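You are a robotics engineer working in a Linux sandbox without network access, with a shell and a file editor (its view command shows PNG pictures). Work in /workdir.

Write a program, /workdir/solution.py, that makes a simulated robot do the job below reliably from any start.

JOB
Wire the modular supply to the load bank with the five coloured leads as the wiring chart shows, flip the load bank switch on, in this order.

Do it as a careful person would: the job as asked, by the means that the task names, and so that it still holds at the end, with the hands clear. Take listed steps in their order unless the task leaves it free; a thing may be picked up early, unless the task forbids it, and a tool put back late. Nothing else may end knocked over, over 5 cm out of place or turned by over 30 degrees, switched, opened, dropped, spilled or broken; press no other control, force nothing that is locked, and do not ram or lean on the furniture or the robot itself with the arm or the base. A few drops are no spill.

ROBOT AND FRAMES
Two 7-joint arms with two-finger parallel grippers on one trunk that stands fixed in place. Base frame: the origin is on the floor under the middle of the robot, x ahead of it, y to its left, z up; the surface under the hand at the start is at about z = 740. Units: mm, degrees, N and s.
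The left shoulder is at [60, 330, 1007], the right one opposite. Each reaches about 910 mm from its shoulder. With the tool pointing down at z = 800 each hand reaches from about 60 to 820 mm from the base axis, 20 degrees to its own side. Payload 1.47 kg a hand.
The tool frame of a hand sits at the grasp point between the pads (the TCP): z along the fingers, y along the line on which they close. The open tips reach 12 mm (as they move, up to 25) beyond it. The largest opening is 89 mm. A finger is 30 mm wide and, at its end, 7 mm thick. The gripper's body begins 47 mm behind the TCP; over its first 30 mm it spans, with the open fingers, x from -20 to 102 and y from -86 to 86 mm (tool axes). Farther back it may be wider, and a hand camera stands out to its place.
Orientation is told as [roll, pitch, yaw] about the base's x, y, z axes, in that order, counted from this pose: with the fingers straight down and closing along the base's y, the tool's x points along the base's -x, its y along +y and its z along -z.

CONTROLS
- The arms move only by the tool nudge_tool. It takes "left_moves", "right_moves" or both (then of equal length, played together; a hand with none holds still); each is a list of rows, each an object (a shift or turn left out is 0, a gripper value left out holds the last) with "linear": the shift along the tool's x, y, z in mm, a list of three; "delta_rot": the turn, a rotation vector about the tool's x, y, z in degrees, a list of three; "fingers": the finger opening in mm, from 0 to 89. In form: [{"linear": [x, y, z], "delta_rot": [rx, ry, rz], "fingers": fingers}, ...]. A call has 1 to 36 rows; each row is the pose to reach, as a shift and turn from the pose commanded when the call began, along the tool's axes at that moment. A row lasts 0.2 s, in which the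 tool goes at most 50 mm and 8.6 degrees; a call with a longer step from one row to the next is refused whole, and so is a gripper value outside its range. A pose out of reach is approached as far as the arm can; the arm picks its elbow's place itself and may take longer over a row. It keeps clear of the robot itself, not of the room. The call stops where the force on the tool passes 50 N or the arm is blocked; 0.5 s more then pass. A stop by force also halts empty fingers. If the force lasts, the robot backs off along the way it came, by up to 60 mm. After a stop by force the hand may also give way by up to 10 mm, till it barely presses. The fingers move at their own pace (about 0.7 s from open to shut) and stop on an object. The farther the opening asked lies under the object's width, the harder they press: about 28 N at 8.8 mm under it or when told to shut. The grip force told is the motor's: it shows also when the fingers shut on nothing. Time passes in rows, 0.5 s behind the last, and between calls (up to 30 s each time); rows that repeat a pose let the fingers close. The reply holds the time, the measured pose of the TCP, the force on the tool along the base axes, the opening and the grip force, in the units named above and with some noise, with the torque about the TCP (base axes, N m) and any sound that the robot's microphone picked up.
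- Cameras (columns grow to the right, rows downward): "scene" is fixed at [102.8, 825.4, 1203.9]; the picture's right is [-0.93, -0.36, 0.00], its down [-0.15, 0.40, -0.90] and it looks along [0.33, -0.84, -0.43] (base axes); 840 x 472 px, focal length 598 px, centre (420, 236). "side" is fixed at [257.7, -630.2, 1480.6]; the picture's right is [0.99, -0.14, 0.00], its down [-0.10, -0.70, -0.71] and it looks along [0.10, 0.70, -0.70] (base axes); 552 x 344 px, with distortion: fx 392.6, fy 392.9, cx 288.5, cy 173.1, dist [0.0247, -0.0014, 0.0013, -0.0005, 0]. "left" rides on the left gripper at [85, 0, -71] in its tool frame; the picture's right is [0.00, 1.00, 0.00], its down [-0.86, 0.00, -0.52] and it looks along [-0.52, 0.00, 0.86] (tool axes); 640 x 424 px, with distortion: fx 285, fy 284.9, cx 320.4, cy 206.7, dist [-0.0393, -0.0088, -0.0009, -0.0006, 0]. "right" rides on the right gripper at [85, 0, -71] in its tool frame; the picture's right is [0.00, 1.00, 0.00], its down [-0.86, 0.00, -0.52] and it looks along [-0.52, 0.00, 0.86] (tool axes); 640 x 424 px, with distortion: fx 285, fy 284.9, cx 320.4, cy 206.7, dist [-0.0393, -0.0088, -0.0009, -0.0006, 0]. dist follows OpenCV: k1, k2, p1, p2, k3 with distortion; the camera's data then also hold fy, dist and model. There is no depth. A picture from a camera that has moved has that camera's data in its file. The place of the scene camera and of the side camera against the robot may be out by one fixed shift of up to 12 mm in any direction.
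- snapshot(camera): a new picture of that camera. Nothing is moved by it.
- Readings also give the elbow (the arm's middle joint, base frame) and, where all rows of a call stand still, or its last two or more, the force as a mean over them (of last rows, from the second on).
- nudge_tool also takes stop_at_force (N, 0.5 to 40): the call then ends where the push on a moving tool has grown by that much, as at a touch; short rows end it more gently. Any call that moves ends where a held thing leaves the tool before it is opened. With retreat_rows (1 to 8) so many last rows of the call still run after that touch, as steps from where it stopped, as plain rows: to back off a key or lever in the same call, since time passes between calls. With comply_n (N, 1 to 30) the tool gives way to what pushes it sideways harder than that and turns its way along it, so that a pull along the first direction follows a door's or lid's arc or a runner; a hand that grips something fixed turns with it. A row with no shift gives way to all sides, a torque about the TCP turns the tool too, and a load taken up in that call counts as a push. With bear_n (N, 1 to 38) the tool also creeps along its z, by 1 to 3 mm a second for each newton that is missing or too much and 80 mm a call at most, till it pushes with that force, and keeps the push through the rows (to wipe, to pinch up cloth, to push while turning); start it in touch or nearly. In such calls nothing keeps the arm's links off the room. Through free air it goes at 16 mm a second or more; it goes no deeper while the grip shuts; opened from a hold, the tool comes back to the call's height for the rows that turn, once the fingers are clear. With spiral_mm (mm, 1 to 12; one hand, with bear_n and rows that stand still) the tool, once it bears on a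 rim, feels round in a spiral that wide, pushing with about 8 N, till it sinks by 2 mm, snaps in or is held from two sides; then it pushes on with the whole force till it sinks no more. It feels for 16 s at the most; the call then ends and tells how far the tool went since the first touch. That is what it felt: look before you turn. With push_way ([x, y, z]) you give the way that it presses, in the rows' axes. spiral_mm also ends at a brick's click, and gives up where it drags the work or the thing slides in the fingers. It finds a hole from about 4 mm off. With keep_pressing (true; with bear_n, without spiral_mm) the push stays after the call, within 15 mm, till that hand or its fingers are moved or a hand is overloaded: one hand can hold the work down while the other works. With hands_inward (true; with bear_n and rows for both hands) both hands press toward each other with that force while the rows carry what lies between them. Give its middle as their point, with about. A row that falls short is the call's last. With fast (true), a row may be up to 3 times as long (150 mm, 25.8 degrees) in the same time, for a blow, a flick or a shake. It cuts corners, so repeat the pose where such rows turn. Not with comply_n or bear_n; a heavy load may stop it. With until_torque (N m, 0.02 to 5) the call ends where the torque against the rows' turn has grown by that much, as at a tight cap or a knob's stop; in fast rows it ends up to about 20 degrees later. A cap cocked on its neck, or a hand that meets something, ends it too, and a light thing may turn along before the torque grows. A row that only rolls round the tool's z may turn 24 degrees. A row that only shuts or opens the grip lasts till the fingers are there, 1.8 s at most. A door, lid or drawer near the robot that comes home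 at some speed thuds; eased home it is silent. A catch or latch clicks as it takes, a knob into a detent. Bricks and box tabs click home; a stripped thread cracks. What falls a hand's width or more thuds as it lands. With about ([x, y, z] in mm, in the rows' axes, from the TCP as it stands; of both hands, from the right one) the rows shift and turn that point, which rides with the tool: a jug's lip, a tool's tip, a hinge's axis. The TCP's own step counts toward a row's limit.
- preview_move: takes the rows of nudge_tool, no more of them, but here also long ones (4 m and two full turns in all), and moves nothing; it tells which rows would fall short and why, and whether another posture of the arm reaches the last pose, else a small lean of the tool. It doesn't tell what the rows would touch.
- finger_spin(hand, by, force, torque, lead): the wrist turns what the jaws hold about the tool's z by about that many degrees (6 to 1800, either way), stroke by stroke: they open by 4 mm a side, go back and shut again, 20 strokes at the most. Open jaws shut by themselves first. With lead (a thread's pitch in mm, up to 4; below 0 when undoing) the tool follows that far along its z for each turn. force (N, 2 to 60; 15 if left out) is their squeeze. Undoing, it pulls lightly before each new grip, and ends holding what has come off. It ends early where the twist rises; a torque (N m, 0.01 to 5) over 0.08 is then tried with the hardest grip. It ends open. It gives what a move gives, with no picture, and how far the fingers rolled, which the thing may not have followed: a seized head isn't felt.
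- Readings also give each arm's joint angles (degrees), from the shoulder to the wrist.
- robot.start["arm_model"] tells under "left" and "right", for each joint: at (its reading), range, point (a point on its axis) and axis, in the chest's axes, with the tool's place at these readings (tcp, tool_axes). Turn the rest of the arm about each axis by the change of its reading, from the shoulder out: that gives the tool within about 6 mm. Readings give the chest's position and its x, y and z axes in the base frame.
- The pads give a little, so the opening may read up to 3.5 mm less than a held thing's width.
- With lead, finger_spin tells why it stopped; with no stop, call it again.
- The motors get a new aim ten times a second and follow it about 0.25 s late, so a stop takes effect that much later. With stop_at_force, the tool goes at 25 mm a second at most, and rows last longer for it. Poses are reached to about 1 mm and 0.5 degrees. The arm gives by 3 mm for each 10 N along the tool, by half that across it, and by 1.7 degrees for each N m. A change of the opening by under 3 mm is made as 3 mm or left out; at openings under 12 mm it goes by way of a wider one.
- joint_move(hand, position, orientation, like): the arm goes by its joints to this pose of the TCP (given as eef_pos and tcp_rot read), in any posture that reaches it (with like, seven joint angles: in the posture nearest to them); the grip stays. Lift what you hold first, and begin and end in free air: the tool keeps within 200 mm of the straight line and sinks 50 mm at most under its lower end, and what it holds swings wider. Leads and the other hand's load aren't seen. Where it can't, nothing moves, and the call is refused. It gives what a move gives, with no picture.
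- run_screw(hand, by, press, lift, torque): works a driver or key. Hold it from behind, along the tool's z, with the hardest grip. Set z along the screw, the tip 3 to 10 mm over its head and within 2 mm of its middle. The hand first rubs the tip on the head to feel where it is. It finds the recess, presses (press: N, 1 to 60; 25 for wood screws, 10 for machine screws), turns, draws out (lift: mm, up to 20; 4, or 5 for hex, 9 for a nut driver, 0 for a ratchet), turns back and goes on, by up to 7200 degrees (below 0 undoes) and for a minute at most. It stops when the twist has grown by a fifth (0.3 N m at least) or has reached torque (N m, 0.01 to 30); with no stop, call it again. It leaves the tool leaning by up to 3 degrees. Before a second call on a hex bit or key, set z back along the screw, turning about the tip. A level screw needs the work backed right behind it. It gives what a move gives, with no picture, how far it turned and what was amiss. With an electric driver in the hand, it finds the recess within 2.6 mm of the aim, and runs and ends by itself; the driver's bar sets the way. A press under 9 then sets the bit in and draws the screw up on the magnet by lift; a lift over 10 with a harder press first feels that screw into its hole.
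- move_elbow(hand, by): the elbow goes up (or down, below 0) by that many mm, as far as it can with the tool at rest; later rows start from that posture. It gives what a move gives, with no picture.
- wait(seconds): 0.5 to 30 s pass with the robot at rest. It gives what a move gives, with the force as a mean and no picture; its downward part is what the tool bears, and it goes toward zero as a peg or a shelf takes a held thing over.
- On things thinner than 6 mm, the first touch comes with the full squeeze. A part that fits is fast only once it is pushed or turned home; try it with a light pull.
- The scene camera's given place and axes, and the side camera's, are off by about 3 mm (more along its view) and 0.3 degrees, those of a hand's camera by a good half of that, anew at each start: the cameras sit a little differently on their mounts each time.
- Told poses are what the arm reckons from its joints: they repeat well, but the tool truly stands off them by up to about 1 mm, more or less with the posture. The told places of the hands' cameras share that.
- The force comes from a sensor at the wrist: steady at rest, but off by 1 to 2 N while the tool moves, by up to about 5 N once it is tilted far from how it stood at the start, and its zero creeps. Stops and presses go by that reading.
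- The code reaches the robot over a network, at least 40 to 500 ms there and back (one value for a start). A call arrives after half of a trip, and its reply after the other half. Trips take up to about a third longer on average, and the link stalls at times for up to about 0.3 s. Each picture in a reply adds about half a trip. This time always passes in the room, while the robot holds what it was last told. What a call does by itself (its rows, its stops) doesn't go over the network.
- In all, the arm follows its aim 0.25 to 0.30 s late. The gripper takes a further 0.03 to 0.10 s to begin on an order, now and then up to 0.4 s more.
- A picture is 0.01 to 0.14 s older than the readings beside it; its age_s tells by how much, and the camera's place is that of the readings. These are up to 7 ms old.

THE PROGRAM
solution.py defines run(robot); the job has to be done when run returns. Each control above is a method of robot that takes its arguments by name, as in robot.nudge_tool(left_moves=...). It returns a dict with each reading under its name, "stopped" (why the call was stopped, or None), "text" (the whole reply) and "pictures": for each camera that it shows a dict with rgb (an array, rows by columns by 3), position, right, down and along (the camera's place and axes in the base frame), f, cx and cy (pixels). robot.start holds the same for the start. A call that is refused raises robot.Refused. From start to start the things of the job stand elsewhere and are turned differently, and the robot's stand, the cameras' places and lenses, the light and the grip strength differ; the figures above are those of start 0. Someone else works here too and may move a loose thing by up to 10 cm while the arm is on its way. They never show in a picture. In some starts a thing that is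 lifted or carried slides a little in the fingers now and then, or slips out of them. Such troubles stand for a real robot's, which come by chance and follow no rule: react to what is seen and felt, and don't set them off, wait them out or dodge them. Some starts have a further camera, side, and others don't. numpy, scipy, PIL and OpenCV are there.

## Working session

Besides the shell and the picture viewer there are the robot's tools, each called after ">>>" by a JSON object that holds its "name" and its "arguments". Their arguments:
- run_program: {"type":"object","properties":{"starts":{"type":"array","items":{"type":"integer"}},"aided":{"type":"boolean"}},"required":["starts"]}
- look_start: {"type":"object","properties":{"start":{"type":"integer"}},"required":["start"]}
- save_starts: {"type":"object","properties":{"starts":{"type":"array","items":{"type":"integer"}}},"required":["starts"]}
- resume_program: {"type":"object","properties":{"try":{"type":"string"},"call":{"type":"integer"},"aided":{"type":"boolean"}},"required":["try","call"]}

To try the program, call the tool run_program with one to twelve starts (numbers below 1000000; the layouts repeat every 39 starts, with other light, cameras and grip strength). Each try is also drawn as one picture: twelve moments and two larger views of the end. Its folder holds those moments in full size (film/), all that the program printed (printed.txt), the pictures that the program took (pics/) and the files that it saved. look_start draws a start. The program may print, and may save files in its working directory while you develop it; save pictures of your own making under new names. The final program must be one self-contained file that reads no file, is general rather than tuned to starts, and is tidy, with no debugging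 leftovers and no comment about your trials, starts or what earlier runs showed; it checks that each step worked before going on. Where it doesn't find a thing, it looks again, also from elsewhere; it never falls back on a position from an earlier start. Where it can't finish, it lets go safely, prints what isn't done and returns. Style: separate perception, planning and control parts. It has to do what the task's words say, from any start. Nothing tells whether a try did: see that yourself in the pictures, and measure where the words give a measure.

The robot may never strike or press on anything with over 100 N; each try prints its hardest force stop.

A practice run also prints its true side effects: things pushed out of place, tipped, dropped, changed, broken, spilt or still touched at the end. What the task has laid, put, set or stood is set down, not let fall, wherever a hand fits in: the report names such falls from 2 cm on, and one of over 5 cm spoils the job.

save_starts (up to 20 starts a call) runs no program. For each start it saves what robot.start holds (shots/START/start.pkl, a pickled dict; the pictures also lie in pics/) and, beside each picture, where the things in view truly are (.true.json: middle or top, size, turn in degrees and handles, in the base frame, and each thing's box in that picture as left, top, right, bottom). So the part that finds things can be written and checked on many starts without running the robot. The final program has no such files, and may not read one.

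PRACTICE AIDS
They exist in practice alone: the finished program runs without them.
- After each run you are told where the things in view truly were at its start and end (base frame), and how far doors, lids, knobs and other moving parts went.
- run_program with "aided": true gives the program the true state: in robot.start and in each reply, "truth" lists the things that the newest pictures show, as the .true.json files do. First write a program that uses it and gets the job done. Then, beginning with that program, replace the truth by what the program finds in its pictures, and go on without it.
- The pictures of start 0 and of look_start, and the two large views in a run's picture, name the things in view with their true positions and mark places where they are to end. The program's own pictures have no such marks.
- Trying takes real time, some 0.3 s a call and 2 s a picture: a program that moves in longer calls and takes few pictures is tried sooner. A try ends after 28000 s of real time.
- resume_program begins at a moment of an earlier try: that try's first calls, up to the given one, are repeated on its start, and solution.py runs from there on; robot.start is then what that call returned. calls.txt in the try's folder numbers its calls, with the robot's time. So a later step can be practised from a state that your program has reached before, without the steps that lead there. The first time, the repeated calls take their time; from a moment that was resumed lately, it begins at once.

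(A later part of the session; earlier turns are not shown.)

```bash
cd /workdir && cat src/a_head.py src/b_perception.py
```

```text
"""Wire the modular supply to the load bank as the chart shows, then switch the bank on.

Parts: equipment and geometry, perception, planning, control, and the job itself.
Units are mm, degrees and N. Once the two boxes are found, everything is told in the bench
frame: its origin is on the table, midway between the boxes in the plane of their front faces,
with x into the boxes, y to the left and z up. A pose is [x, y, z, lean, pitch, yaw].
The left hand serves the supply and the right hand the load bank.
"""
import contextlib
import functools
import itertools
from collections import Counter
from dataclasses import dataclass, field, replace

import cv2
import numpy as np
from scipy import ndimage, optimize, sparse
from scipy.spatial import cKDTree
from scipy.spatial.transform import Rotation

# ======================================================================================
# Equipment and geometry
# ======================================================================================

HANDS = ("left", "right")
SIDE = {"left": 1, "right": -1}
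COLOURS = ("red", "orange", "yellow", "blue", "white")
TABLE_HEIGHT = 740.0

# Blocks are given by their lowest and highest corner.
BOXES = {"left": ((0, 40, 0), (150, 210, 86)), "right": ((0, -210, 0), (150, -40, 86))}
KNOB_TRACK = ((33, -145, 86), (47, -105, 101))
CHART = ((98, -215, 86), (215, 215, 330))
CHART_FOOT, CHART_TILT = np.array([107.0, 0.0, 100.0]), 22.5
CHART_ROWS, CHART_TILE_Y = (157.5, 123.8, 90.2, 56.5, 23.0), 147.5
SOCKETS = {hand: np.array([(0.0, 125 * SIDE[hand] + 60 - 30 * k, 40.0) for k in range(5)])
           for hand in HANDS}
SOCKET_HALF_SIZE = {"left": (7.4, 5.6), "right": (6.2, 4.3)}
KNOB_OFF, KNOB_ON = np.array([40.0, -113.0, 93.0]), np.array([40.0, -137.0, 93.0])

# A plug is told by the centre of its coloured body; its black nose points along its own x.
BODY_HALF, NOSE_TIP, BOOT_END = np.array([12.0, 8.4, 7.0]), 21.0, -21.0
CORD_RADIUS, CORD_LENGTH, CORD_STEP = 2.6, 425.0, 4.0

# The fingertips' outline in the tool frame, fully open: the edges that the camera sees.
FINGER_EDGES = np.array([[(-16.4, 45.5, -11.2), (-16.4, 45.5, 9.8)],
                         [(-12.4, 45.5, 12.8), (8.6, 45.5, 12.8)],
                         [(13.6, 47.5, 12.7), (13.6, 51.0, 12.7)],
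                         [(13.6, 53.3, 10.8), (13.6, 53.3, 5.8)]])
OPEN, TIP_REACH = 89.0, 25.0

# A plug is held by its upper half, so that the fingers pass between plugs already seated:
# the TCP is then this far behind its centre and above its axis.
GRIP_BACK, GRIP_RISE = 7.0, 25.0


def other_hand(hand):
    return HANDS[hand == HANDS[0]]


def pose(position, yaw=0.0, pitch=0.0, lean=0.0):
    return np.array([*position, lean, pitch, yaw], float)


def moved(start, shift):
    return start + np.array([*shift, 0, 0, 0], float)


def turn(yaw, pitch=0.0, roll=0.0):
    return Rotation.from_euler("xyz", [roll, pitch, yaw], degrees=True).as_matrix()


def tool_axes(tool):
    return turn(tool[5], tool[4], tool[3]) * [-1, 1, -1]


def direction(heading):
    return np.array([np.cos(np.radians(heading)), np.sin(np.radians(heading)), 0.0])


def heading_of(vector):
    return np.degrees(np.arctan2(vector[1], vector[0]))


def wrapped(angle, around=0.0):
    return (angle - around + 180) % 360 - 180 + around


def grid(xs, ys, zs):
    return np.stack(np.meshgrid(xs, ys, zs, indexing="ij"), -1).reshape(-1, 3).astype(float)


def corners(block):
    return grid(*zip(*block))


def distance_to_blocks(points, blocks):
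    gaps = [np.maximum(np.subtract(low, points), np.subtract(points, high)) for low, high in blocks]
    return np.min([np.linalg.norm(np.maximum(gap, 0), axis=-1) + np.minimum(gap.max(-1), 0)
                   for gap in gaps], 0)


def finger_blocks(opening):
    """Both fingers with their links, as blocks in the tool frame."""
    inner = opening / 2
    tip = TIP_REACH - 13 * max(0.0, (opening - 30) / 59) ** 2
    blocks = [((-15, inner, tip - 42), (15, inner + 7, tip)),
              ((-8, inner, tip - 42), (8, inner + 13, tip - 8))]
    for rise, reach in ((31, 19), (41, 28), (49, 39), (57, 53 - 0.12 * opening)):
        blocks.append(((-11, inner + 4, -65), (11, inner + reach, tip - rise)))
    return blocks + [((lo[0], -hi[1], lo[2]), (hi[0], -lo[1], hi[2])) for lo, hi in blocks]


def hand_blocks(opening):
    """Fingers, palm, camera and wrist housing, as blocks in the tool frame."""
    return finger_blocks(opening) + [((-24, -51, -60), (24, 51, -46)),
                                     ((-28, -54, -86), (28, 54, -60)),
                                     ((-37, -54, -140), (37, 54, -86)),
                                     ((73, -15, -97), (112, 15, -61)),
                                     ((37, -8, -125), (73, 8, -87)),
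                                     ((-57, -30, -118), (-28, 30, -78))]


def resampled(line, spacing):
    lengths = np.r_[0, np.cumsum(np.linalg.norm(np.diff(line, axis=0), axis=1))]
    marks = np.arange(0, lengths[-1] + spacing, spacing)
    return np.stack([np.interp(marks, lengths, column) for column in line.T], 1)


def climb(score, start, steps, halvings=4):
    """Pattern search for the highest score; a step of 0 keeps that parameter fixed."""
    best, steps = np.array(start, float), np.array(steps, float)
    top = score(best)
    for _ in range(halvings):
        for _ in range(8):
            before = top
            for axis in np.flatnonzero(steps):
                for sign in (1, -1):
                    trial = best.copy()
                    trial[axis] += sign * steps[axis]
                    value = score(trial)
                    if value > top:
                        best, top = trial, value
                        break
            if top == before:
                break
        steps /= 2
    return best, top


@dataclass
class Plug:
    centre: np.ndarray
    heading: float
    pitch: float = 0.0
    roll: float = 0.0
    score: float = 0.0

    @property
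    def values(self):
        return np.array([*self.centre, self.heading, self.pitch, self.roll])

    def at(self, along):
        """The point on the plug's axis that far from its centre toward the nose."""
        return self.centre + np.multiply.outer(along, turn(self.heading, self.pitch)[:, 0])


@dataclass
class Lead:
    """What a look over the table shows of one lead; the cord runs from end 0 to end 1."""
    cord: np.ndarray
    plugs: list


# ======================================================================================
# Perception
# ======================================================================================

# Pixel labels; those of the leads' colours are their indices in COLOURS.
RED, ORANGE, YELLOW, BLUE, WHITE, TABLE, DARK, GREY, HIDDEN = range(9)
HUES = {RED: (-6, 40), ORANGE: (-66, -6), YELLOW: (-110, -66), BLUE: (100, 160)}
PLUG_SEEN = 0.45


class Picture:
    """A hand camera's picture, with the camera's and the tool's place."""

    def __init__(self, shot, position, axes, tool, opening, table_chroma=None):
        self.lens, self.position, self.axes, self.tool = shot, position, axes, tool
        self.rgb = cv2.GaussianBlur(shot["rgb"].astype(np.float32), (0, 0), 0.7)
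        self.grey = self.rgb.mean(2)
        logs = np.log(self.rgb + 4)
        self.chroma = logs[..., [0, 2]] - logs[..., [1]]
        self.hidden = self.outline([self.from_tool(corners(block))
                                    for block in finger_blocks(opening)], margin=2)
        self.hidden[-22:] = True
        self.table_chroma = self._table_chroma() if table_chroma is None else table_chroma
        self.labels = self._labels()
        value = self.rgb.max(2) + 1
        self.dimness = np.clip((0.65 - value / cv2.dilate(value, np.ones((7, 7)))) / 0.2, -1, 1)

    def from_tool(self, points):
        return self.tool[:3] + points @ tool_axes(self.tool).T

    def project(self, points):
        local = (points - self.position) @ self.axes.T
        depth = np.maximum(local[..., 2], 1.0)
        x, y = local[..., 0] / depth, local[..., 1] / depth
        k1, k2, p1, p2, k3 = self.lens["dist"]
        r2 = np.minimum(x * x + y * y, 2.5)
        gain = 1 + r2 * (k1 + r2 * (k2 + r2 * k3))
        near = r2 < 2.5
        u = x * gain + near * (2 * p1 * x * y + p2 * (r2 + 2 * x * x))
        v = y * gain + near * (2 * p2 * x * y + p1 * (r2 + 2 * y * y))
        return np.stack([u * self.lens["f"] + self.lens["cx"],
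                         v * self.lens["fy"] + self.lens["cy"]], -1)

    def sample(self, image, points):
        u, v = np.moveaxis(self.project(points), -1, 0)
        return ndimage.map_coordinates(image, [v, u], order=1, mode="nearest")

    def labels_at(self, points, labels=None):
        u, v = np.moveaxis(np.rint(self.project(points)).astype(int), -1, 0)
        height, width = self.labels.shape
        found = (self.labels if labels is None else labels)[v.clip(0, height - 1), u.clip(0, width - 1)]
        return np.where((u >= 0) & (u < width) & (v >= 0) & (v < height), found, HIDDEN)

    def outline(self, solids, margin=0):
        """Mask of the pixels that these convex solids cover."""
        mask = np.zeros(self.grey.shape, np.uint8)
        for solid in solids:
            pixels = np.rint(self.project(solid).clip(-9999, 9999)).astype(np.int32)
            cv2.fillConvexPoly(mask, cv2.convexHull(pixels), 1)
        return cv2.dilate(mask, np.ones((2 * margin + 1,) * 2, np.uint8)) > 0

    def _table_chroma(self):
        """The commonest warm, pale colour: the camera's cast is measured against it."""
        warmth = -self.chroma[..., 1]
        pale = ~self.hidden & (self.grey > 50) & (warmth < 0.5) & (abs(self.chroma[..., 0]) < 0.3)
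        warm = pale & (warmth >= np.percentile(warmth[pale], 60))
        return np.median(self.chroma[warm], 0)

    def _labels(self):
        u, v = np.moveaxis(self.chroma - self.table_chroma, -1, 0)
        strength, hue = np.hypot(u, v), np.degrees(np.arctan2(v, u))
        coolness = 0.92 * v - 0.4 * u
        plain = ((strength < 0.05) & ~self.hidden).astype(np.float32)
        usual = np.median(self.grey[plain > 0]) if plain.any() else 120.0
        spread = lambda image: cv2.blur(cv2.blur(image, (31, 31)), (31, 31))
        light = self.grey / ((spread(self.grey * plain) + 0.02 * usual) / (spread(plain) + 0.02))

        labels = np.where(coolness > 0.055, GREY, TABLE).astype(np.uint8)
        labels[(coolness > 0.095) & (light > 0.55)] = WHITE
        labels[light < 0.5] = DARK
        vivid = (strength > 0.27) & (strength * (self.rgb.max(2) + 4) > 20)
        for label, (low, high) in HUES.items():
            labels[vivid & (hue >= low) & (hue < high)] = label
        near_blue = ndimage.binary_dilation(labels == BLUE, iterations=3)
        labels[(labels == WHITE) & near_blue & (light < 1.15)] = GREY
        labels[self.hidden] = HIDDEN
        return labels


def camera_offset(pictures):
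    """How far the camera truly sits from its told place, in tool axes, judged by the fingers.

    The pictures are taken with the fingers fully open, each before another background.
    """
    picture = pictures[0]
    brightest = np.max([other.grey for other in pictures], 0)
    counts = (10, 8, 4, 4)
    half = np.concatenate([np.linspace(*edge, n) for edge, n in zip(FINGER_EDGES, counts)])
    half_way = np.repeat(FINGER_EDGES[:, 1] - FINGER_EDGES[:, 0], counts, 0)
    points, ways = (np.concatenate([a, a * [1, -1, 1]]) for a in (half, half_way))
    middles = np.sign(points) * [0, 48, 0]
    seen = lambda at, offset: picture.project(picture.from_tool(at - offset))

    offset = np.zeros(3)
    for reach in (14, 4, 2.5):
        pixels = seen(points, offset)
        normals = (seen(points + 0.01 * ways, offset) - pixels)[:, ::-1] * [-1, 1]
        normals *= np.sign(((pixels - seen(middles, offset)) * normals).sum(1))[:, None]
        normals /= np.linalg.norm(normals, axis=1, keepdims=True)
        steps = np.arange(-reach, reach, 0.1)
        probes = pixels[:, None] + steps[:, None] * normals[:, None]
        slopes = np.gradient(ndimage.map_coordinates(brightest, probes.T[::-1]).T, 0.1, axis=1)
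        edges, weights = steps[slopes.argmax(1)], np.clip(slopes.max(1) / 15, 0, 1)
        # The fourth unknown is the bias that blur gives to all edges alike.
        misfit = lambda v: weights * (((seen(points, v[:3]) - pixels) * normals).sum(1) + v[3] - edges)
        offset = optimize.least_squares(misfit, [*offset, 0], loss="cauchy", f_scale=0.4).x[:3]
    return offset


def find_boxes(pictures):
    """The bench frame as [x, y, yaw] in the base frame, or None if the boxes aren't seen."""
    ys = np.linspace(46, 204, 6)
    box = np.concatenate([grid([28, 55], ys, [86]), grid([0], ys, [22, 53, 80])])
    around = np.concatenate([grid([-8, -30], np.linspace(-200, 200, 11), [0]),
                             grid([0], [-225, -25, 0, 25, 225], [0])])
    parts = ((box, {DARK: 1}), (box * [1, -1, 1], {GREY: 1, WHITE: 1}),
             (around, {TABLE: 1, RED: 0, ORANGE: 0, YELLOW: 0, BLUE: 0}))

    def scores(origins, yaw):
        total = 0
        for points, worth in parts:
            table = np.array([worth.get(label, -1) for label in range(HIDDEN)] + [0])
            placed = origins[:, None] + points @ turn(yaw).T
            total = total + np.mean([table[p.labels_at(placed)].mean(1) for p in pictures], 0)
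        return total / len(parts)

    origins = grid(np.arange(380, 720, 12), np.arange(-220, 300, 12), [TABLE_HEIGHT])
    yaws = np.arange(-20, 21, 5)
    coarse = np.array([scores(origins, yaw) for yaw in yaws])
    row, column = np.unravel_index(coarse.argmax(), coarse.shape)
    best, score = climb(lambda v: scores(np.array([[*v[:2], TABLE_HEIGHT]]), v[2])[0],
                        [*origins[column, :2], yaws[row]], [6, 6, 2], halvings=2)
    return best if score > 0.45 else None


def socket_shift(pictures, hand):
    """How far that box's row of sockets lies from its expected place, or None if not seen."""
    def rings(grow):
        y, z = np.add(SOCKET_HALF_SIZE[hand], grow)
        ring = np.concatenate([grid([0], np.linspace(-y, y, 7), [-z, z]),
                               grid([0], [-y, y], np.linspace(-z, z, 5))])
        return (SOCKETS[hand][:, None] + ring).reshape(-1, 3)

    inner, outer = rings(0), rings(2)
    images = [np.log(picture.grey + 10) for picture in pictures]

    def contrast(shifts):
        shifts = np.reshape(shifts, (-1, 1, 3))
        return SIDE[hand] * np.mean([(p.sample(image, inner + shifts) - p.sample(image, outer + shifts)).mean(1)
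                                     for p, image in zip(pictures, images)], 0)

    trials = grid(np.arange(-14, 15, 2), np.arange(-14, 15, 2), np.arange(-6, 7, 2))
    rough = trials[contrast(trials).argmax()]
    fit = optimize.minimize(lambda shift: -contrast(shift)[0], rough, method="Nelder-Mead",
                            options={"initial_simplex": rough + np.vstack([np.zeros(3), np.eye(3)]),
< truncated lines 340-393 >
...ssignment(-shares)
    if np.sort(shares[range(5), colours])[1] < 0.5:
        return None
    return {COLOURS[colour]: {hand: int(places[hand][row]) for hand in HANDS}
            for row, colour in enumerate(colours)}


def _round_part(back, front, back_radius, front_radius):
    angles = np.arange(8) * np.pi / 4
    return np.array([(x, radius * np.cos(a), radius * np.sin(a))
                     for x, radius in ((back, back_radius), (front, front_radius)) for a in angles])


class PlugMatcher:
    """Scores how well a plug of one colour, in some pose near a point, explains the pictures."""

    # Stub of cord, boot, body and nose, from back to front.
    PARTS = (_round_part(BOOT_END - 10, BOOT_END, CORD_RADIUS, CORD_RADIUS),
             _round_part(BOOT_END, -BODY_HALF[0], 3.2, 5.0),
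             corners((-BODY_HALF, BODY_HALF)),
             corners(((BODY_HALF[0], -6.2, -4.4), (NOSE_TIP, 6.2, 4.4))))
    POINTS = np.concatenate(PARTS)
    STARTS = np.cumsum([len(part) for part in PARTS])[:-1]
    SPANS = np.array([(part[:, 0].min(), part[:, 0].max()) for part in PARTS])
    SIZE, REACH = 160, 52.0

    def __init__(self, pictures, colour, near, parts=(0, 1, 2, 3)):
        self.parts = parts
        self.views = [self._view(picture, COLOURS.index(colour), near) for picture in pictures]

    def _view(self, picture, label, near):
        """An enlarged cut-out, as evidence for the lead's colour and for black."""
        labels = picture.labels
        unknown = ((labels <= WHITE) & (labels != label)) | (labels == HIDDEN)
        coloured = np.where(labels == label, 1.0, unknown - 1.0)
        black = np.where(labels == DARK, 1.0, np.where(unknown, 0.0, picture.dimness))
        black[picture.outline([corners(BOXES["left"])], 1) & (labels == DARK)] = 0
        on_bank = picture.outline([corners(BOXES["right"])], 1)
        if label == WHITE:
            coloured[on_bank & ((labels == WHITE) | (labels == GREY))] = 0
        middle, beside = picture.project(np.array([near, near + picture.axes[0]]))
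        zoom = self.SIZE / (2 * self.REACH * np.linalg.norm(beside - middle))
        shift = self.SIZE / 2 - zoom * middle
        cut = lambda image: cv2.warpAffine(image.astype(np.float32), np.c_[zoom * np.eye(2), shift],
                                           (self.SIZE, self.SIZE))
        return picture, zoom, shift, cut(coloured), cut(black)

    def score(self, values):
        """About 1 for a plug in full view at [x, y, z, heading, pitch, roll], and below 0 for none."""
        axes = turn(*values[3:])
        points = values[:3] + self.POINTS @ axes.T
        total = 0.0
        for picture, zoom, shift, coloured, black in self.views:
            pixels = np.split(np.rint(16 * (zoom * picture.project(points) + shift)).astype(np.int32), self.STARTS)
            eye = (picture.position - values[:3]) @ axes[:, 0]
            remoteness = np.maximum(self.SPANS[:, 0] - eye, eye - self.SPANS[:, 1])
            canvas = np.zeros((self.SIZE, self.SIZE), np.uint8)
            for part in sorted(self.parts, key=lambda k: -remoteness[k]):
                cv2.fillConvexPoly(canvas, cv2.convexHull(pixels[part]), 1 + part % 2, shift=4)
            total += coloured[canvas == 1].sum() + 1.5 * black[canvas == 2].sum()
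        return total / len(self.views) / (800 * (self.SIZE / (2 * self.REACH)) ** 2)

    def refine(self, plug, steps):
        values, score = climb(self.score, plug.values, steps)
        return Plug(values[:3], *values[3:], score)

    def search(self, near):
        """The best plug lying level round that point, whichever way it heads."""
        headings = sorted(range(0, 360, 20), key=lambda h: -self.score(Plug(near, h).values))
        rough = [climb(self.score, Plug(near, heading).values, [4, 4, 0, 12, 0, 0], halvings=2)
                 for heading in (headings[0], headings[0] + 180, headings[2])]
        values, _ = max(rough, key=lambda fit: fit[1])
        return self.refine(Plug(values[:3], values[3]), [1.5, 1.5, 0, 4, 0, 0])


def without_specks(mask, least):
    blobs, _ = ndimage.label(mask, np.ones((3, 3)))
    return mask & (np.bincount(blobs.ravel())[blobs] >= least)


class TableMap:
    """The pixel labels of some pictures, laid out on the table."""

    CELL = 2.0

    def __init__(self, pictures, low=(-520, -660), high=(100, 660), whole=True):
        self.pictures, self.low = pictures, np.array(low, float)
        xs, ys = (np.arange(a, b, self.CELL) for a, b in zip(low, high))
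        points = grid(xs, ys, [4]).reshape(len(xs), len(ys), 3)
        self.labels = np.full(points.shape[:2], HIDDEN, np.uint8)
        nearest = np.full(points.shape[:2], np.inf)
        for picture in pictures:
            fixtures = picture.outline([corners(block) for block in (*BOXES.values(), CHART)], 2)
            labels = picture.labels_at(points, np.where(fixtures, HIDDEN, picture.labels))
            distance = np.linalg.norm(points - picture.position, axis=-1)
            better = (labels != HIDDEN) & (distance < nearest)
            self.labels[better], nearest[better] = labels[better], distance[better]
        self.top = self._table_top() if whole else np.ones(self.labels.shape, bool)

    def _table_top(self):
        """The table is square to the boxes: the longest runs of rows and of columns that show it."""
        def longest_run(shown):
            runs, _ = ndimage.label(ndimage.binary_closing(shown, iterations=8))
            return (runs > 0) & (runs == np.bincount(runs[runs > 0], minlength=1).argmax())

        bare, seen = self.labels == TABLE, self.labels != HIDDEN
        rows = longest_run(bare.sum(1) > 0.3 * np.maximum(seen.sum(1), 600 / self.CELL))
        top = np.outer(rows, longest_run(bare[rows].sum(0) > 0.3 * seen[rows].sum(0)))
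        # Where an edge runs a little askew, the floor beyond it is cut off as well.
        areas = without_specks(ndimage.binary_opening(bare & top, np.ones((7, 7))), 1000)
        cells = cv2.findNonZero(areas.astype(np.uint8))
        if cells is None:
            return top
        hull = cv2.fillConvexPoly(np.zeros(top.shape, np.uint8), cv2.convexHull(cells), 1)
        return ndimage.binary_erosion(hull)

    def bulky(self):
        """For each cell, the label of the plug body that covers it, or TABLE."""
        bulky = np.full(self.labels.shape, TABLE, np.uint8)
        for label in range(len(COLOURS)):
            bodies = ndimage.binary_opening((self.labels == label) & self.top, iterations=3)
            bulky[ndimage.binary_dilation(bodies, iterations=2)] = label
        return bulky

    def places(self, cells):
        return self.low + self.CELL * np.asarray(cells)

    def read(self, image, places):
        cells = np.rint((np.asarray(places)[..., :2] - self.low) / self.CELL).astype(int)
        return image[tuple(np.moveaxis(cells.clip(0, np.array(image.shape) - 1), -1, 0))]

    def mask(self, colour):
        """The cells of that lead."""
        return without_specks((self.labels == COLOURS.index(colour)) & self.top, 10)

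    def loose_plugs(self, colour, around=(0, 0), reach=np.inf):
        """Plugs of that colour that lie on the table, the clearest first."""
        density = ndimage.gaussian_filter(self.mask(colour).astype(float), 5 / self.CELL)
        peaks = np.argwhere((density == ndimage.maximum_filter(density, 11)) & (density > 0.42))
        peaks = peaks[np.linalg.norm(self.places(peaks) - around, axis=1) < reach]
        plugs = []
        for cell in sorted(peaks, key=lambda cell: -density[tuple(cell)])[:6]:
            near = np.array([*self.places(cell), BODY_HALF[2]])
            seeing = [p for p in self.pictures if p.labels_at(near) != HIDDEN]
            if seeing:
                picture = min(seeing, key=lambda p: np.linalg.norm(p.position - near))
                plugs.append(PlugMatcher([picture], colour, near).search(near))
        distinct = []
        for plug in sorted(plugs, key=lambda plug: -plug.score):
            new = all(np.linalg.norm(plug.centre - other.centre) > 25 for other in distinct)
            if new and plug.score > PLUG_SEEN and self.read(self.top, plug.centre):
                distinct.append(plug)
        return distinct

    def trace(self, colour, start=None, end=None):
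        """The cord as points on the table; an end that isn't given is the farthest one seen."""
        mask = self.mask(colour)
        regions, _ = ndimage.label(ndimage.distance_transform_edt(~mask) < 32 / self.CELL)
        if not mask.any():
            return None
        region = regions == np.bincount(regions[mask]).argmax()
        cells, own = np.argwhere(region), mask[region]
        costs = np.where(self.labels == TABLE, 20.0, 5.0)
        costs[mask] = 1 + 1 / ndimage.distance_transform_edt(mask)[mask]
        tree = cKDTree(self.places(cells))
        pairs = tree.query_pairs(1.5 * self.CELL, output_type="ndarray")
        lengths = np.linalg.norm(cells[pairs[:, 0]] - cells[pairs[:, 1]], axis=1)
        graph = sparse.csr_matrix((lengths * costs[region][pairs].mean(1), pairs.T), (len(cells),) * 2)

        def walk(source):
            distance, previous = sparse.csgraph.dijkstra(graph, False, source, return_predecessors=True)
            return np.where(own, distance, -1).argmax(), previous

        first = walk(own.argmax())[0] if start is None else tree.query(start[:2])[1]
        farthest, previous = walk(first)
        path = [farthest if end is None else tree.query(end[:2])[1]]
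        while path[-1] != first:
            path.append(previous[path[-1]])
        cord = ndimage.gaussian_filter1d(self.places(cells[path[::-1]]), 2.5, axis=0, mode="nearest")
        return resampled(cord, CORD_STEP)

    def lead(self, colour, seated):
        """That lead, or None; seated lists the sockets that already hold a plug of it."""
        plugs = [plug for plug in self.loose_plugs(colour)
                 if not any(np.linalg.norm((plug.centre - socket)[:2]) < 50 for socket in seated)]
        plugs = (plugs[:2 - len(seated)] + [None, None])[:2]
        ends = [plug.at(BOOT_END) for plug in plugs if plug] + [socket - [35, 0, 0] for socket in seated]
        cord = self.trace(colour, *ends)
        if cord is None:
            return None
        if seated and not plugs[0]:
            cord = cord[::-1]
        return Lead(cord, plugs)

    def lies_on(self, leads):
        """Pairs (upper, lower) of colours: where two leads cross, the upper one stays in view."""
        lines = {}
        for colour, lead in leads.items():
            bodies = [np.linspace(plug.at(-12), plug.at(12), 25)[:, :2] for plug in lead.plugs if plug]
            line = np.concatenate([resampled(lead.cord, 1.0), *bodies])
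            lines[colour] = line, self.read(self.labels, line) == COLOURS.index(colour)
        shown = {}
        for a, b in itertools.permutations(lines, 2):
            close = cKDTree(lines[b][0]).query(lines[a][0])[0] < 4
            if close.any():
                shown[a, b] = lines[a][1][close].mean()
        return {(a, b) for a, b in shown if shown[a, b] > shown[b, a] + 0.1}


def plug_in_view(picture, colour, near):
    """The plug of that colour that lies nearest that point in a close picture, or None."""
    local = TableMap([picture], near[:2] - 120, near[:2] + 120, whole=False)
    plugs = local.loose_plugs(colour, near[:2], reach=45)
    return (plugs[0] if plugs else None), local


def plug_in_two_views(earlier, latest, colour, plug):
    """That plug with its height, pitch and roll; None if the two pictures don't agree on it."""
    matcher = PlugMatcher([earlier, latest], colour, plug.centre)
    flat = matcher.refine(matcher.refine(plug, [1, 1, 2, 3, 0, 0]), [1, 1, 1, 2, 6, 0])
    rolled = max((matcher.refine(replace(flat, roll=roll), [1, 1, 1, 2, 3, 8]) for roll in (-25, 25, 90)),
                 key=lambda fit: fit.score)
    plug = rolled if rolled.score > flat.score + 0.012 else flat
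    if plug.centre[2] < -1 or PlugMatcher([latest], colour, plug.centre).score(plug.values) < 0.3:
        return None
    plug.pitch = np.clip(plug.pitch, -20, 20) * (abs(plug.pitch) > 3)
    plug.centre[2] = max(plug.centre[2], BODY_HALF[2] + BODY_HALF[0] * abs(np.sin(np.radians(plug.pitch))))
    return plug


def cord_in_view(picture, colour, near):
    """A point of that cord close to near and the cord's heading there, or None."""
    local = TableMap([picture], near[:2] - 60, near[:2] + 60, whole=False)
    places = local.places(np.argwhere(local.mask(colour)))
    gaps = np.linalg.norm(places - near[:2], axis=1)
    if len(places) == 0 or gaps.min() > 15:
        return None
    piece = places[np.linalg.norm(places - places[gaps.argmin()], axis=1) < 16]
    return piece.mean(0), heading_of(np.linalg.svd(piece - piece.mean(0))[2][0])


def plug_in_hand(picture, ahead):
    """The held plug, given how far ahead of the TCP its centre is; None if it isn't seen.

    Its height and pitch follow from three edges between black and colour: the front of the
    body, and both ends of the boot.
    """
    expected = picture.from_tool(np.array([-ahead, 0, GRIP_RISE]))
    brightness = np.log(picture.rgb.max(2) + 8)
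    angles = np.radians(np.linspace(-40, 40, 7))

    def arc(x, radius):
        return np.c_[np.full(len(angles), x), radius * np.sin(angles), radius * np.cos(angles)]

    across = np.linspace(-4, 4, len(angles))
    coloured = np.array([grid([10.6], across, [7]), arc(-12, 6.0), arc(-22.0, CORD_RADIUS)])
    black = np.array([grid([13.4], across, [7]), arc(-12, 4.0), arc(-19.2, CORD_RADIUS)])

    def contrast(values):
        points = expected + [0, 0, values[0]] + np.array([coloured, black]) @ turn(picture.tool[5], values[1]).T
        bright, dark = picture.sample(brightness, points).mean(2)
        return np.sqrt((bright - dark).clip(0)).mean()

    rough = max(itertools.product(np.arange(-9, 9.1, 0.75), range(-30, 31, 3)), key=contrast)
    (higher, pitch), score = climb(contrast, rough, [0.4, 1.5])
    return Plug(expected + [0, 0, higher], picture.tool[5], pitch, score=score) if score > 0.7 else None


def seat_gap(picture, colour, socket):
    """How far that plug stands out of its seat in that socket; None if it isn't in it."""
    home = socket - [BODY_HALF[0], 0, 0]
    matcher = PlugMatcher([picture], colour, home, parts=(1, 2))
    gap = max(np.arange(-3, 12), key=lambda gap: matcher.score(Plug(home - [gap, 0, 0], 0).values))
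    plug = matcher.refine(Plug(home - [gap, 0, 0], 0), [0.5, 1, 0, 0, 0, 0])
    return home[0] - plug.centre[0] if plug.score > 0.1 else None


def knob_place(picture):
    """Where the switch's red knob stands on its track, or None."""
    top = grid([-4, 0, 4], np.arange(-5, 6), [6])
    places = np.linspace(KNOB_OFF + [0, 10, 0], KNOB_ON - [0, 10, 0], 45)
    redness = (picture.labels_at(places[:, None] + top) == RED).mean(1)
    return places[redness > 0.9 * redness.max()].mean(0) if redness.max() > 0.6 else None
```

```bash
cd /workdir && cat src/c_planning.py
```

```text
# ======================================================================================
# Planning
# ======================================================================================

# A READY grasp can put the plug straight in; the others serve to bring it to a better place.
READY, BODY, CORD = "ready", "body", "cord"
PLUG_OPENING, CORD_OPENING = 26.0, 18.0
# The risks of a grasp up to which it counts as free, and from which a cord lies across it.
FREE, CROSSED = 1.0, 2.0
CARRY_HEIGHT, TRAVEL_HEIGHT = 84.0, 135.0
HANDS_APART, ROLLING_LEAN = 320.0, 51.0
# With its wrist any nearer the shoulder, an arm folds up and swings its elbow into the room.
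WRIST_BACK, LEAST_REACH = 247.0, 200.0


@dataclass
class End:
    """A loose end of a lead, with the hand that is to plug it in and the socket that holds the other end.

    When it is moved, it keeps off the loops in threats, which are pairs (weight, loop).
    """
    colour: str
    hand: str
    cord: np.ndarray
    plug: Plug = None
    anchor: np.ndarray = None
    picture: Picture = None
    threats: tuple = ()

    @property
    def place(self):
        return self.plug.centre if self.plug else np.array([*self.cord[0], BODY_HALF[2]])

    @property
    def heading(self):
        return self.plug.heading if self.plug else heading_of(self.cord[0] - self.cord[:8][-1])


@dataclass
class Grasp:
    """A way to take an end: risk tells how much is in the way, along how far back it holds."""
    end: End
    kind: str
    hand: str
    tool: np.ndarray
    effort: float
    risk: float
    along: float

    @property
    def opening(self):
        return CORD_OPENING if self.kind == CORD else PLUG_OPENING

    @property
    def holds_free_plug(self):
        return self.kind != CORD and self.risk < FREE

    def backed_off(self, distance):
        return moved(self.tool, -distance * tool_axes(self.tool)[:, 2])

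    def holding(self, plug, lean):
        """The tool's pose when the plug that this grasp holds lies like that."""
        return body_grip(plug, self.tool[5] + plug.heading - self.end.heading, self.along, lean)


@dataclass
class History:
    """What has been tried so far, so that what didn't help isn't done over and over."""
    rounds: Counter = field(default_factory=Counter)
    rolls: Counter = field(default_factory=Counter)
    clearings: Counter = field(default_factory=Counter)
    failed_grasps: list = field(default_factory=list)
    moved_ends: list = field(default_factory=list)


@functools.cache
def hand_points(opening):
    spread = lambda low, high: np.linspace(low, high, int((high - low) // 14) + 2)
    return np.concatenate([grid(*map(spread, low, high)) for low, high in hand_blocks(opening)])


def wrist_yaw(hand, heading):
    """The yaw at which that hand's wrist reaches that heading, or None."""
    yaw = wrapped(heading, around=SIDE[hand] * 120)
    return yaw if -15 <= SIDE[hand] * yaw <= 250 else None


def body_grip(plug, yaw, back=GRIP_BACK, lean=0.0):
    """The tool's pose for holding that plug; a leaning hand keeps its lower tip off the table."""
    tool = pose(plug.at(-back), yaw, plug.pitch * direction(yaw - plug.heading)[0], lean)
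    rise = GRIP_RISE + (0.6 if abs(lean) > 14 else 0)
    return moved(tool, -rise * tool_axes(tool)[:, 2])


def under_fingers(tool, inner, outer, half_width=17):
    """Points under either finger, between these distances from the middle."""
    across = np.arange(inner, outer, 1.5)
    patch = grid(np.arange(-half_width, half_width + 1, 2), np.r_[-across, across], [TIP_REACH])
    return tool[:3] + patch @ tool_axes(tool).T


def share_of_others(table, points, colour):
    """The share of these points at which the table map shows another lead."""
    labels = table.read(table.labels, points)
    return ((labels <= WHITE) & (labels != COLOURS.index(colour))).mean()


def share_of_things(table, points):
    labels = table.read(table.labels, points)
    return ((labels <= WHITE) | (labels == DARK)).mean()


def body_risk(table, colour, plug, tool, back):
    """How much lies under the fingers, on the plug, or across the cord that they also hold."""
    tips, side = under_fingers(tool, 12, 21), direction(plug.heading + 90)
    plugs = table.read(table.bulky, tips)
    risk = (2.5 * share_of_things(table, tips) + 10 * (table.read(table.labels, tips) == DARK).mean()
            + 20 * ((plugs != TABLE) & (plugs != COLOURS.index(colour))).mean())
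    if plug.centre[2] < 10:
        body = plug.at(np.arange(max(-11, -back - 16), min(12, 17 - back)))
        risk += min(2.5, 20 * share_of_others(table, body[:, None] + np.outer([-5, 0, 5], side), colour))
    if back != GRIP_BACK:
        behind = plug.at(np.arange(-back - 16, -back + 17))
        risk += min(2.5, 12 * share_of_others(table, behind[:, None] + np.outer([-10, 10], side), colour))
    return risk


def body_grasps(end, table):
    """The ways to take that end by its plug."""
    if end.plug is None or end.plug.centre[2] < 2:
        return
    for reverse, lean, back in itertools.product((0, 180), (0, -10, 10, -18, 18), (GRIP_BACK, 18, -4, -16)):
        yaw = wrist_yaw(end.hand, end.heading + reverse)
        if yaw is None:
            continue
        tool = body_grip(end.plug, yaw, back, lean)
        ready = not reverse and not lean and back == GRIP_BACK
        effort = 0 if ready else 1.2 + 0.01 * abs(lean) + 0.01 * abs(back - GRIP_BACK)
        risk = body_risk(table, end.colour, end.plug, tool, back)
        yield Grasp(end, READY if ready else BODY, end.hand, tool, effort, risk, back)


def cord_grasps(end, table):
    """The ways to take that end by its cord."""
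    cord, own = end.cord, COLOURS.index(end.colour)
    for index, askew, reverse in itertools.product(range(6, len(cord) - 8, 2), (0, -11, 11, -22, 22), (0, 180)):
        along, piece = index * CORD_STEP, cord[index - 4:index + 5]
        if end.anchor is not None and np.linalg.norm(cord[index] - end.anchor[:2]) < 110:
            continue
        hand = end.hand if SIDE[end.hand] * cord[index, 1] > -60 else other_hand(end.hand)
        yaw = wrist_yaw(hand, heading_of(piece[0] - piece[-1]) + askew + reverse)
        if yaw is None:
            continue
        tool = pose((*cord[index], TIP_REACH), yaw)
        if not table.read(table.top, tool[:3] - [15, 0, 0]):
            continue
        between = under_fingers(tool, 0.7, 7)
        effort = (1.6 + 0.004 * along + 0.002 * abs(abs(yaw) - 90) + 0.01 * abs(askew)
                  + 0.01 * max(0, 130 - (len(cord) - index) * CORD_STEP))
        risk = (16 * share_of_things(table, under_fingers(tool, 7, 19))
                + 16 * (share_of_things(table, between) - (table.read(table.labels, between) == own).mean())
                + 10 * (table.read(table.bulky, under_fingers(tool, 16, 25, 10)) != TABLE).mean()
                + 2 * (table.read(table.labels, piece) != own).mean())
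        yield Grasp(end, CORD, hand, tool, effort, risk, along)


def trailed_plugs(grasp, shifts):
    """Where the plug ends up, trailing like the last link of a chain, for each pull on the cord."""
    end = grasp.end
    trailing = end.cord[:int(grasp.along / CORD_STEP) + 1][::-1]
    tip = end.place if end.plug else end.place - BOOT_END * direction(end.heading)
    line = resampled(np.vstack([trailing, tip[:2]]), 1.0)
    joints = np.linspace(0, len(line) - 1, max(2, round(len(line) / 75) + 1)).astype(int)
    chains = np.repeat(line[joints][None], len(shifts), 0)
    links = np.linalg.norm(np.diff(line[joints], axis=0), axis=1)
    for share in np.linspace(0, 1, 30):
        chains[:, 0] = line[0] + share * shifts
        for k, link in enumerate(links):
            lag = chains[:, k + 1] - chains[:, k]
            chains[:, k + 1] = chains[:, k] + link * lag / np.linalg.norm(lag, axis=1, keepdims=True)
    return [Plug(np.array([*chain[-1], BODY_HALF[2]]), heading_of(chain[-1] - chain[-2])) for chain in chains]


def loose_ends(colour, lead, open_hands, anchor):
    """The lead's loose ends; of two, the one more to the left goes to the supply."""
    if len(open_hands) == 1:
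        return [End(colour, open_hands[0], lead.cord, lead.plugs[0], anchor)]
    ends = [End(colour, None, lead.cord, lead.plugs[0]), End(colour, None, lead.cord[::-1], lead.plugs[1])]
    ends.sort(key=lambda end: -end.place[1])
    for end, hand in zip(ends, HANDS):
        end.hand = hand
    return ends


def finished_loop(sockets):
    """About where a cord will lie once it joins these two sockets."""
    middle, half = np.mean(sockets, 0), abs(sockets[0][1] - sockets[1][1]) / 2
    depth = np.sqrt(2 * (CORD_LENGTH / np.pi) ** 2 - half ** 2)
    angles = np.linspace(0, np.pi, 80)
    return np.stack([-33 - depth * np.sin(angles), middle[1] + half * np.cos(angles)], 1)


def burial(loop, place):
    """From 0 to 1: how surely a cord laid along that loop covers what lies at that place."""
    return np.exp(-(np.linalg.norm(loop - place[:2], axis=1).min() / 28) ** 2)


class Planner:
    """Decides what to take and where to bring it, from one look over the table."""

    def __init__(self, table, shoulders, history):
        self.table, self.shoulders, self.history = table, shoulders, history

    def clearance(self, tool, opening=PLUG_OPENING):
        """How far the hand stays from the boxes, the switch and the chart, and from the shoulders."""
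        points = tool[:3] + hand_points(opening) @ tool_axes(tool).T
        wrist = tool[:3] - WRIST_BACK * tool_axes(tool)[:, 2]
        return min(distance_to_blocks(points, (*BOXES.values(), KNOB_TRACK, CHART)).min(),
                   np.linalg.norm((wrist - self.shoulders)[:, :2], axis=1).min() - LEAST_REACH)

    def bad_record(self, colour, kind, tool):
        """Each failed grasp of that lead at the same place counts against a new one."""
        return sum(1.5 if failed.kind == kind else 0.3 for failed in self.history.failed_grasps
                   if failed.end.colour == colour and np.linalg.norm(failed.tool[:3] - tool[:3]) < 14)

    def cost(self, grasp):
        return grasp.effort + grasp.risk + self.bad_record(grasp.end.colour, grasp.kind, grasp.tool)

    def best_grasp(self, end, close=None):
        """The cheapest grasp that has room, or None; close is a finer map round the plug."""
        grasps = sorted([*body_grasps(end, close or self.table), *cord_grasps(end, self.table)], key=self.cost)
        return next((grasp for grasp in grasps if self.clearance(grasp.tool, grasp.opening) > 3), None)

    def view_from_above(self, end):
        """A pose that puts the hand's camera nearly straight over that end."""
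        yaws = [wrist_yaw(end.hand, end.heading), wrist_yaw(end.hand, end.heading + 180)]
        yaw = next(yaw for yaw in yaws if yaw is not None)
        views = [pose((*(end.place + ahead * direction(yaw) + [aside, 0, 0])[:2], TRAVEL_HEIGHT), yaw)
                 for aside in (0, 30, -30, 60, -60, 100, -100) for ahead in (55, 25, 0)]
        return max(views, key=lambda view: min(self.clearance(view), 8))

    def overhangs(self, end):
        """Whether that end lies at the table's edge or hangs over it."""
        return not self.table.read(self.table.top, end.place + grid([-18, 18], [-18, 18], [0])).all()

    def next_colour(self, ends, loops, lies_on):
        """The lead to do next: one that might fall, else upper ones and those that are free to be
        taken, but none whose loop would bury a loose plug."""
        def hindrance(end):
            grasp = self.best_grasp(end)
            return min(grasp.risk, 3) if grasp else 3

        def cramped(end):
            return end.plug and end.place[0] > -120 and self.clearance(body_grip(end.plug, end.heading)) < 3

        def harm(first, later):
            buried = sum(burial(loops[first], end.place) for end in ends[later])
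            nearer = ends[later][0].cord[:, 0].mean() > ends[first][0].cord[:, 0].mean()
            return (2.0 * ((later, first) in lies_on) + 2.0 * buried + 0.7 * nearer
                    + 1.2 * any(map(cramped, ends[later])) + 1.5 * (len(ends[later]) < len(ends[first])))

        def reluctance(colour):
            return (2.0 * max(0, max(map(hindrance, ends[colour])) - 0.5) + max(0, self.history.rounds[colour] - 5)
                    - 12 * any(map(self.overhangs, ends[colour])))

        def cost(order):
            return firsts[order[0]] + sum(harms[pair] for pair in itertools.combinations(order, 2))

        harms = {pair: harm(*pair) for pair in itertools.permutations(ends, 2)}
        firsts = {colour: reluctance(colour) for colour in ends}
        return min(itertools.permutations(ends), key=cost)[0]

    def end_in_the_way(self, colour, ends, loops):
        """An end of another lead to move first, since that lead's loop would bury its plug; or None."""
        for end in itertools.chain(*ends.values()):
            if end.colour == colour or end.plug is None or self.history.clearings[end.colour] >= 2:
                continue
            grasp = burial(loops[colour], end.plug.at(-GRIP_BACK)) > 0.6 and self.best_grasp(end)
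            if grasp and grasp.holds_free_plug:
                threats = [(3.0 if other == colour else 1.0, loops[other]) for other in loops if other != end.colour]
                return replace(end, threats=tuple(threats))
        return None

    def awkwardness(self, end, plug):
        """How hard it would be to take that end's plug if it lay like this, or a little sprung aside."""
        table, tool = self.table, body_grip(plug, plug.heading)
        sprung = tool + [6, 0, 0, 0, 0, np.clip(SIDE[end.hand] * 90 - wrapped(plug.heading), -15, 15)]
        around = plug.centre + grid(np.arange(-36, 33, 4), np.arange(-28, 29, 4), [0]) @ turn(plug.heading).T
        margin = plug.centre + grid([-45, 45], [-45, 45], [0])
        left_before = sum(earlier.colour == end.colour and np.linalg.norm(earlier.place - plug.centre) < 30
                          for earlier in self.history.moved_ends)
        x, y = plug.centre[:2]
        return (2.0 * (wrist_yaw(end.hand, plug.heading) is None)
                + 2.0 * np.clip((12 - min(self.clearance(tool), self.clearance(sprung))) / 10, 0, None) ** 0.5
                + 16 * share_of_others(table, around, end.colour)
                + 5 * share_of_others(table, under_fingers(tool, 0.7, 25, 21), end.colour)
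                + self.bad_record(end.colour, READY, tool) + 0.6 * left_before
                + sum(weight * burial(loop, tool) for weight, loop in end.threats)
                + 8 * (~table.read(table.top, margin)).mean()
                + max(0, x + 30) / 50 + max(0, -SIDE[end.hand] * y) / 60 + max(0, abs(y) - 400) / 60)

    def resting_places(self, end, plug):
        """Pairs (cost, plug): the ways to lay a held plug down, the clearest and nearest first."""
        turns = {np.clip(wrapped(heading - plug.heading), -60, 60)
                 for heading in (plug.heading, SIDE[end.hand] * 70, SIDE[end.hand] * 20)}
        far_end = end.cord[-1] if end.anchor is None else end.anchor[:2]
        span = max(CORD_LENGTH - 20, np.linalg.norm(plug.centre[:2] - far_end))

        def cost(other):
            stretch = max(0, np.linalg.norm(other.centre[:2] - far_end) - span)
            return (self.awkwardness(end, other) + np.linalg.norm(other.centre - plug.centre) / 140
                    + stretch / (60 if end.anchor is None else 3) + abs(other.heading - plug.heading) / 100)

        shifts = grid(np.arange(-135, 136, 15), SIDE[end.hand] * np.arange(-90, 241, 30), [0])
        places = [Plug(np.array([*plug.centre[:2], BODY_HALF[2]]) + shift, plug.heading + angle)
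                  for shift in shifts for angle in turns]
        return sorted(((cost(place), place) for place in places), key=lambda pair: pair[0])

    def laying_pose(self, grasp, plug):
        """Where the hand should lay that plug down, as it holds it."""
        tools = (grasp.holding(place, grasp.tool[3]) for _, place in self.resting_places(grasp.end, plug))
        return next((tool for tool in tools if self.clearance(tool) > 3), grasp.tool)

    def rolling_poses(self, grasp, plug):
        """Poses that rest a plug, held on its side, so far over on its edge that it will fall flat.

        A twisted cord may undo a roll, so the way that was tried less often is preferred.
        """
        rolls = []
        for cost, place in self.resting_places(grasp.end, plug)[:300]:
            for lean in (-ROLLING_LEAN, ROLLING_LEAN):
                tool = grasp.holding(Plug(place.centre + [0, 0, 1], place.heading), lean)
                if self.clearance(tool) > 8:
                    low_part = tool[:3] + grid([-15, 0, 15], [0], np.arange(-70, 0, 4)) @ tool_axes(tool).T
                    clutter = share_of_others(self.table, low_part, grasp.end.colour)
                    rolls.append((cost + 12 * clutter + 0.8 * self.history.rolls[grasp.end.colour, lean], tool))
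        return [tool for _, tool in sorted(rolls, key=lambda pair: pair[0])]

    def tow_shift(self, grasp):
        """The pull on a held cord that brings its plug to the best place, or None."""
        end, table = grasp.end, self.table
        away = heading_of(grasp.tool[:2] - end.cord[max(0, int((grasp.along - 75) / CORD_STEP))])
        shifts = np.array([length * direction(away + angle) for length in range(50, 201, 30)
                           for angle in range(-90, 91, 15)])

        def possible(shift):
            target = grasp.tool[:3] + shift
            slack = end.anchor is None or np.linalg.norm((target - end.anchor)[:2]) < CORD_LENGTH - grasp.along
            return (slack and table.read(table.top, target - [50, 0, 0]) and SIDE[grasp.hand] * target[1] > -170
                    and all(self.clearance(moved(grasp.tool, share * shift), CORD_OPENING) > 2
                            for share in (0.15, 0.3, 0.5, 1)))

        costs = [self.awkwardness(end, plug) + np.linalg.norm(shift) / 120 if possible(shift) else np.inf
                 for shift, plug in zip(shifts, trailed_plugs(grasp, shifts[:, :2]))]
        return shifts[np.argmin(costs)] if np.isfinite(min(costs)) else None

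    def correct(self, grasp, picture):
        """Fit the grasp to a last picture; False if the lead no longer lies as planned."""
        end, tool = grasp.end, grasp.tool
        if grasp.kind == CORD:
            seen = cord_in_view(picture, end.colour, tool[:3])
            if seen is None:
                return False
            place, heading = seen
            across = direction(heading + 90)
            centred = moved(tool, across * ((place - tool[:2]) @ across[:2]))
            aligned = pose(centred[:3], tool[5] + np.clip(wrapped(2 * (heading - tool[5])) / 2, -15, 15))
            choices = aligned, centred
        else:
            plug = plug_in_two_views(end.picture, picture, end.colour, end.plug)
            if plug is None:
                return False
            level = Plug(plug.at(-grasp.along) + grasp.along * direction(plug.heading), plug.heading)
            choices = [grasp.holding(plug, tool[3]), grasp.holding(level, tool[3])]
            # A plug that stands on an edge is taken with the hand leaning square to its faces.
            tilt = wrapped(4 * plug.roll) / 4 * direction(tool[5] - plug.heading)[0]
            if abs(tilt) > 9.5:
                choices.insert(0, grasp.holding(plug, np.clip(tilt, -35, 35)))
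            end.plug = plug
        grasp.tool = max(choices, key=lambda choice: min(self.clearance(choice, grasp.opening), 3))
        return self.clearance(grasp.tool, grasp.opening) > 1


def entry_pose(plug, tool, socket):
    """The tool's pose that puts the held plug's nose level at the socket's mouth, or None."""
    pitch = np.clip(tool[4] - plug.pitch, -15, 5)
    if abs(plug.pitch + pitch - tool[4]) > 6:
        return None
    nose = turn(0, pitch - tool[4]) @ turn(-tool[5]) @ (plug.at(NOSE_TIP) - tool[:3])
    entry = pose(socket - nose * [1, 0, 1], pitch=pitch)
    # A hand that would brush the neighbouring plugs uses some of the socket's play.
    return moved(entry, (0, 0, np.clip(socket[2] + GRIP_RISE - entry[2], 0, 1.2)))


def carry_path(tool, socket):
    """From a grasp on the table to just above and before the socket, low over the other leads."""
    lifted = moved(tool, -12 * direction(tool[5]))
    lifted[0], lifted[2] = min(lifted[0], -50), CARRY_HEIGHT
    hover = pose((socket[0] - GRIP_BACK - NOSE_TIP - 16, socket[1], CARRY_HEIGHT))
    return [moved(tool, (0, 0, 14)), lifted, hover]
```

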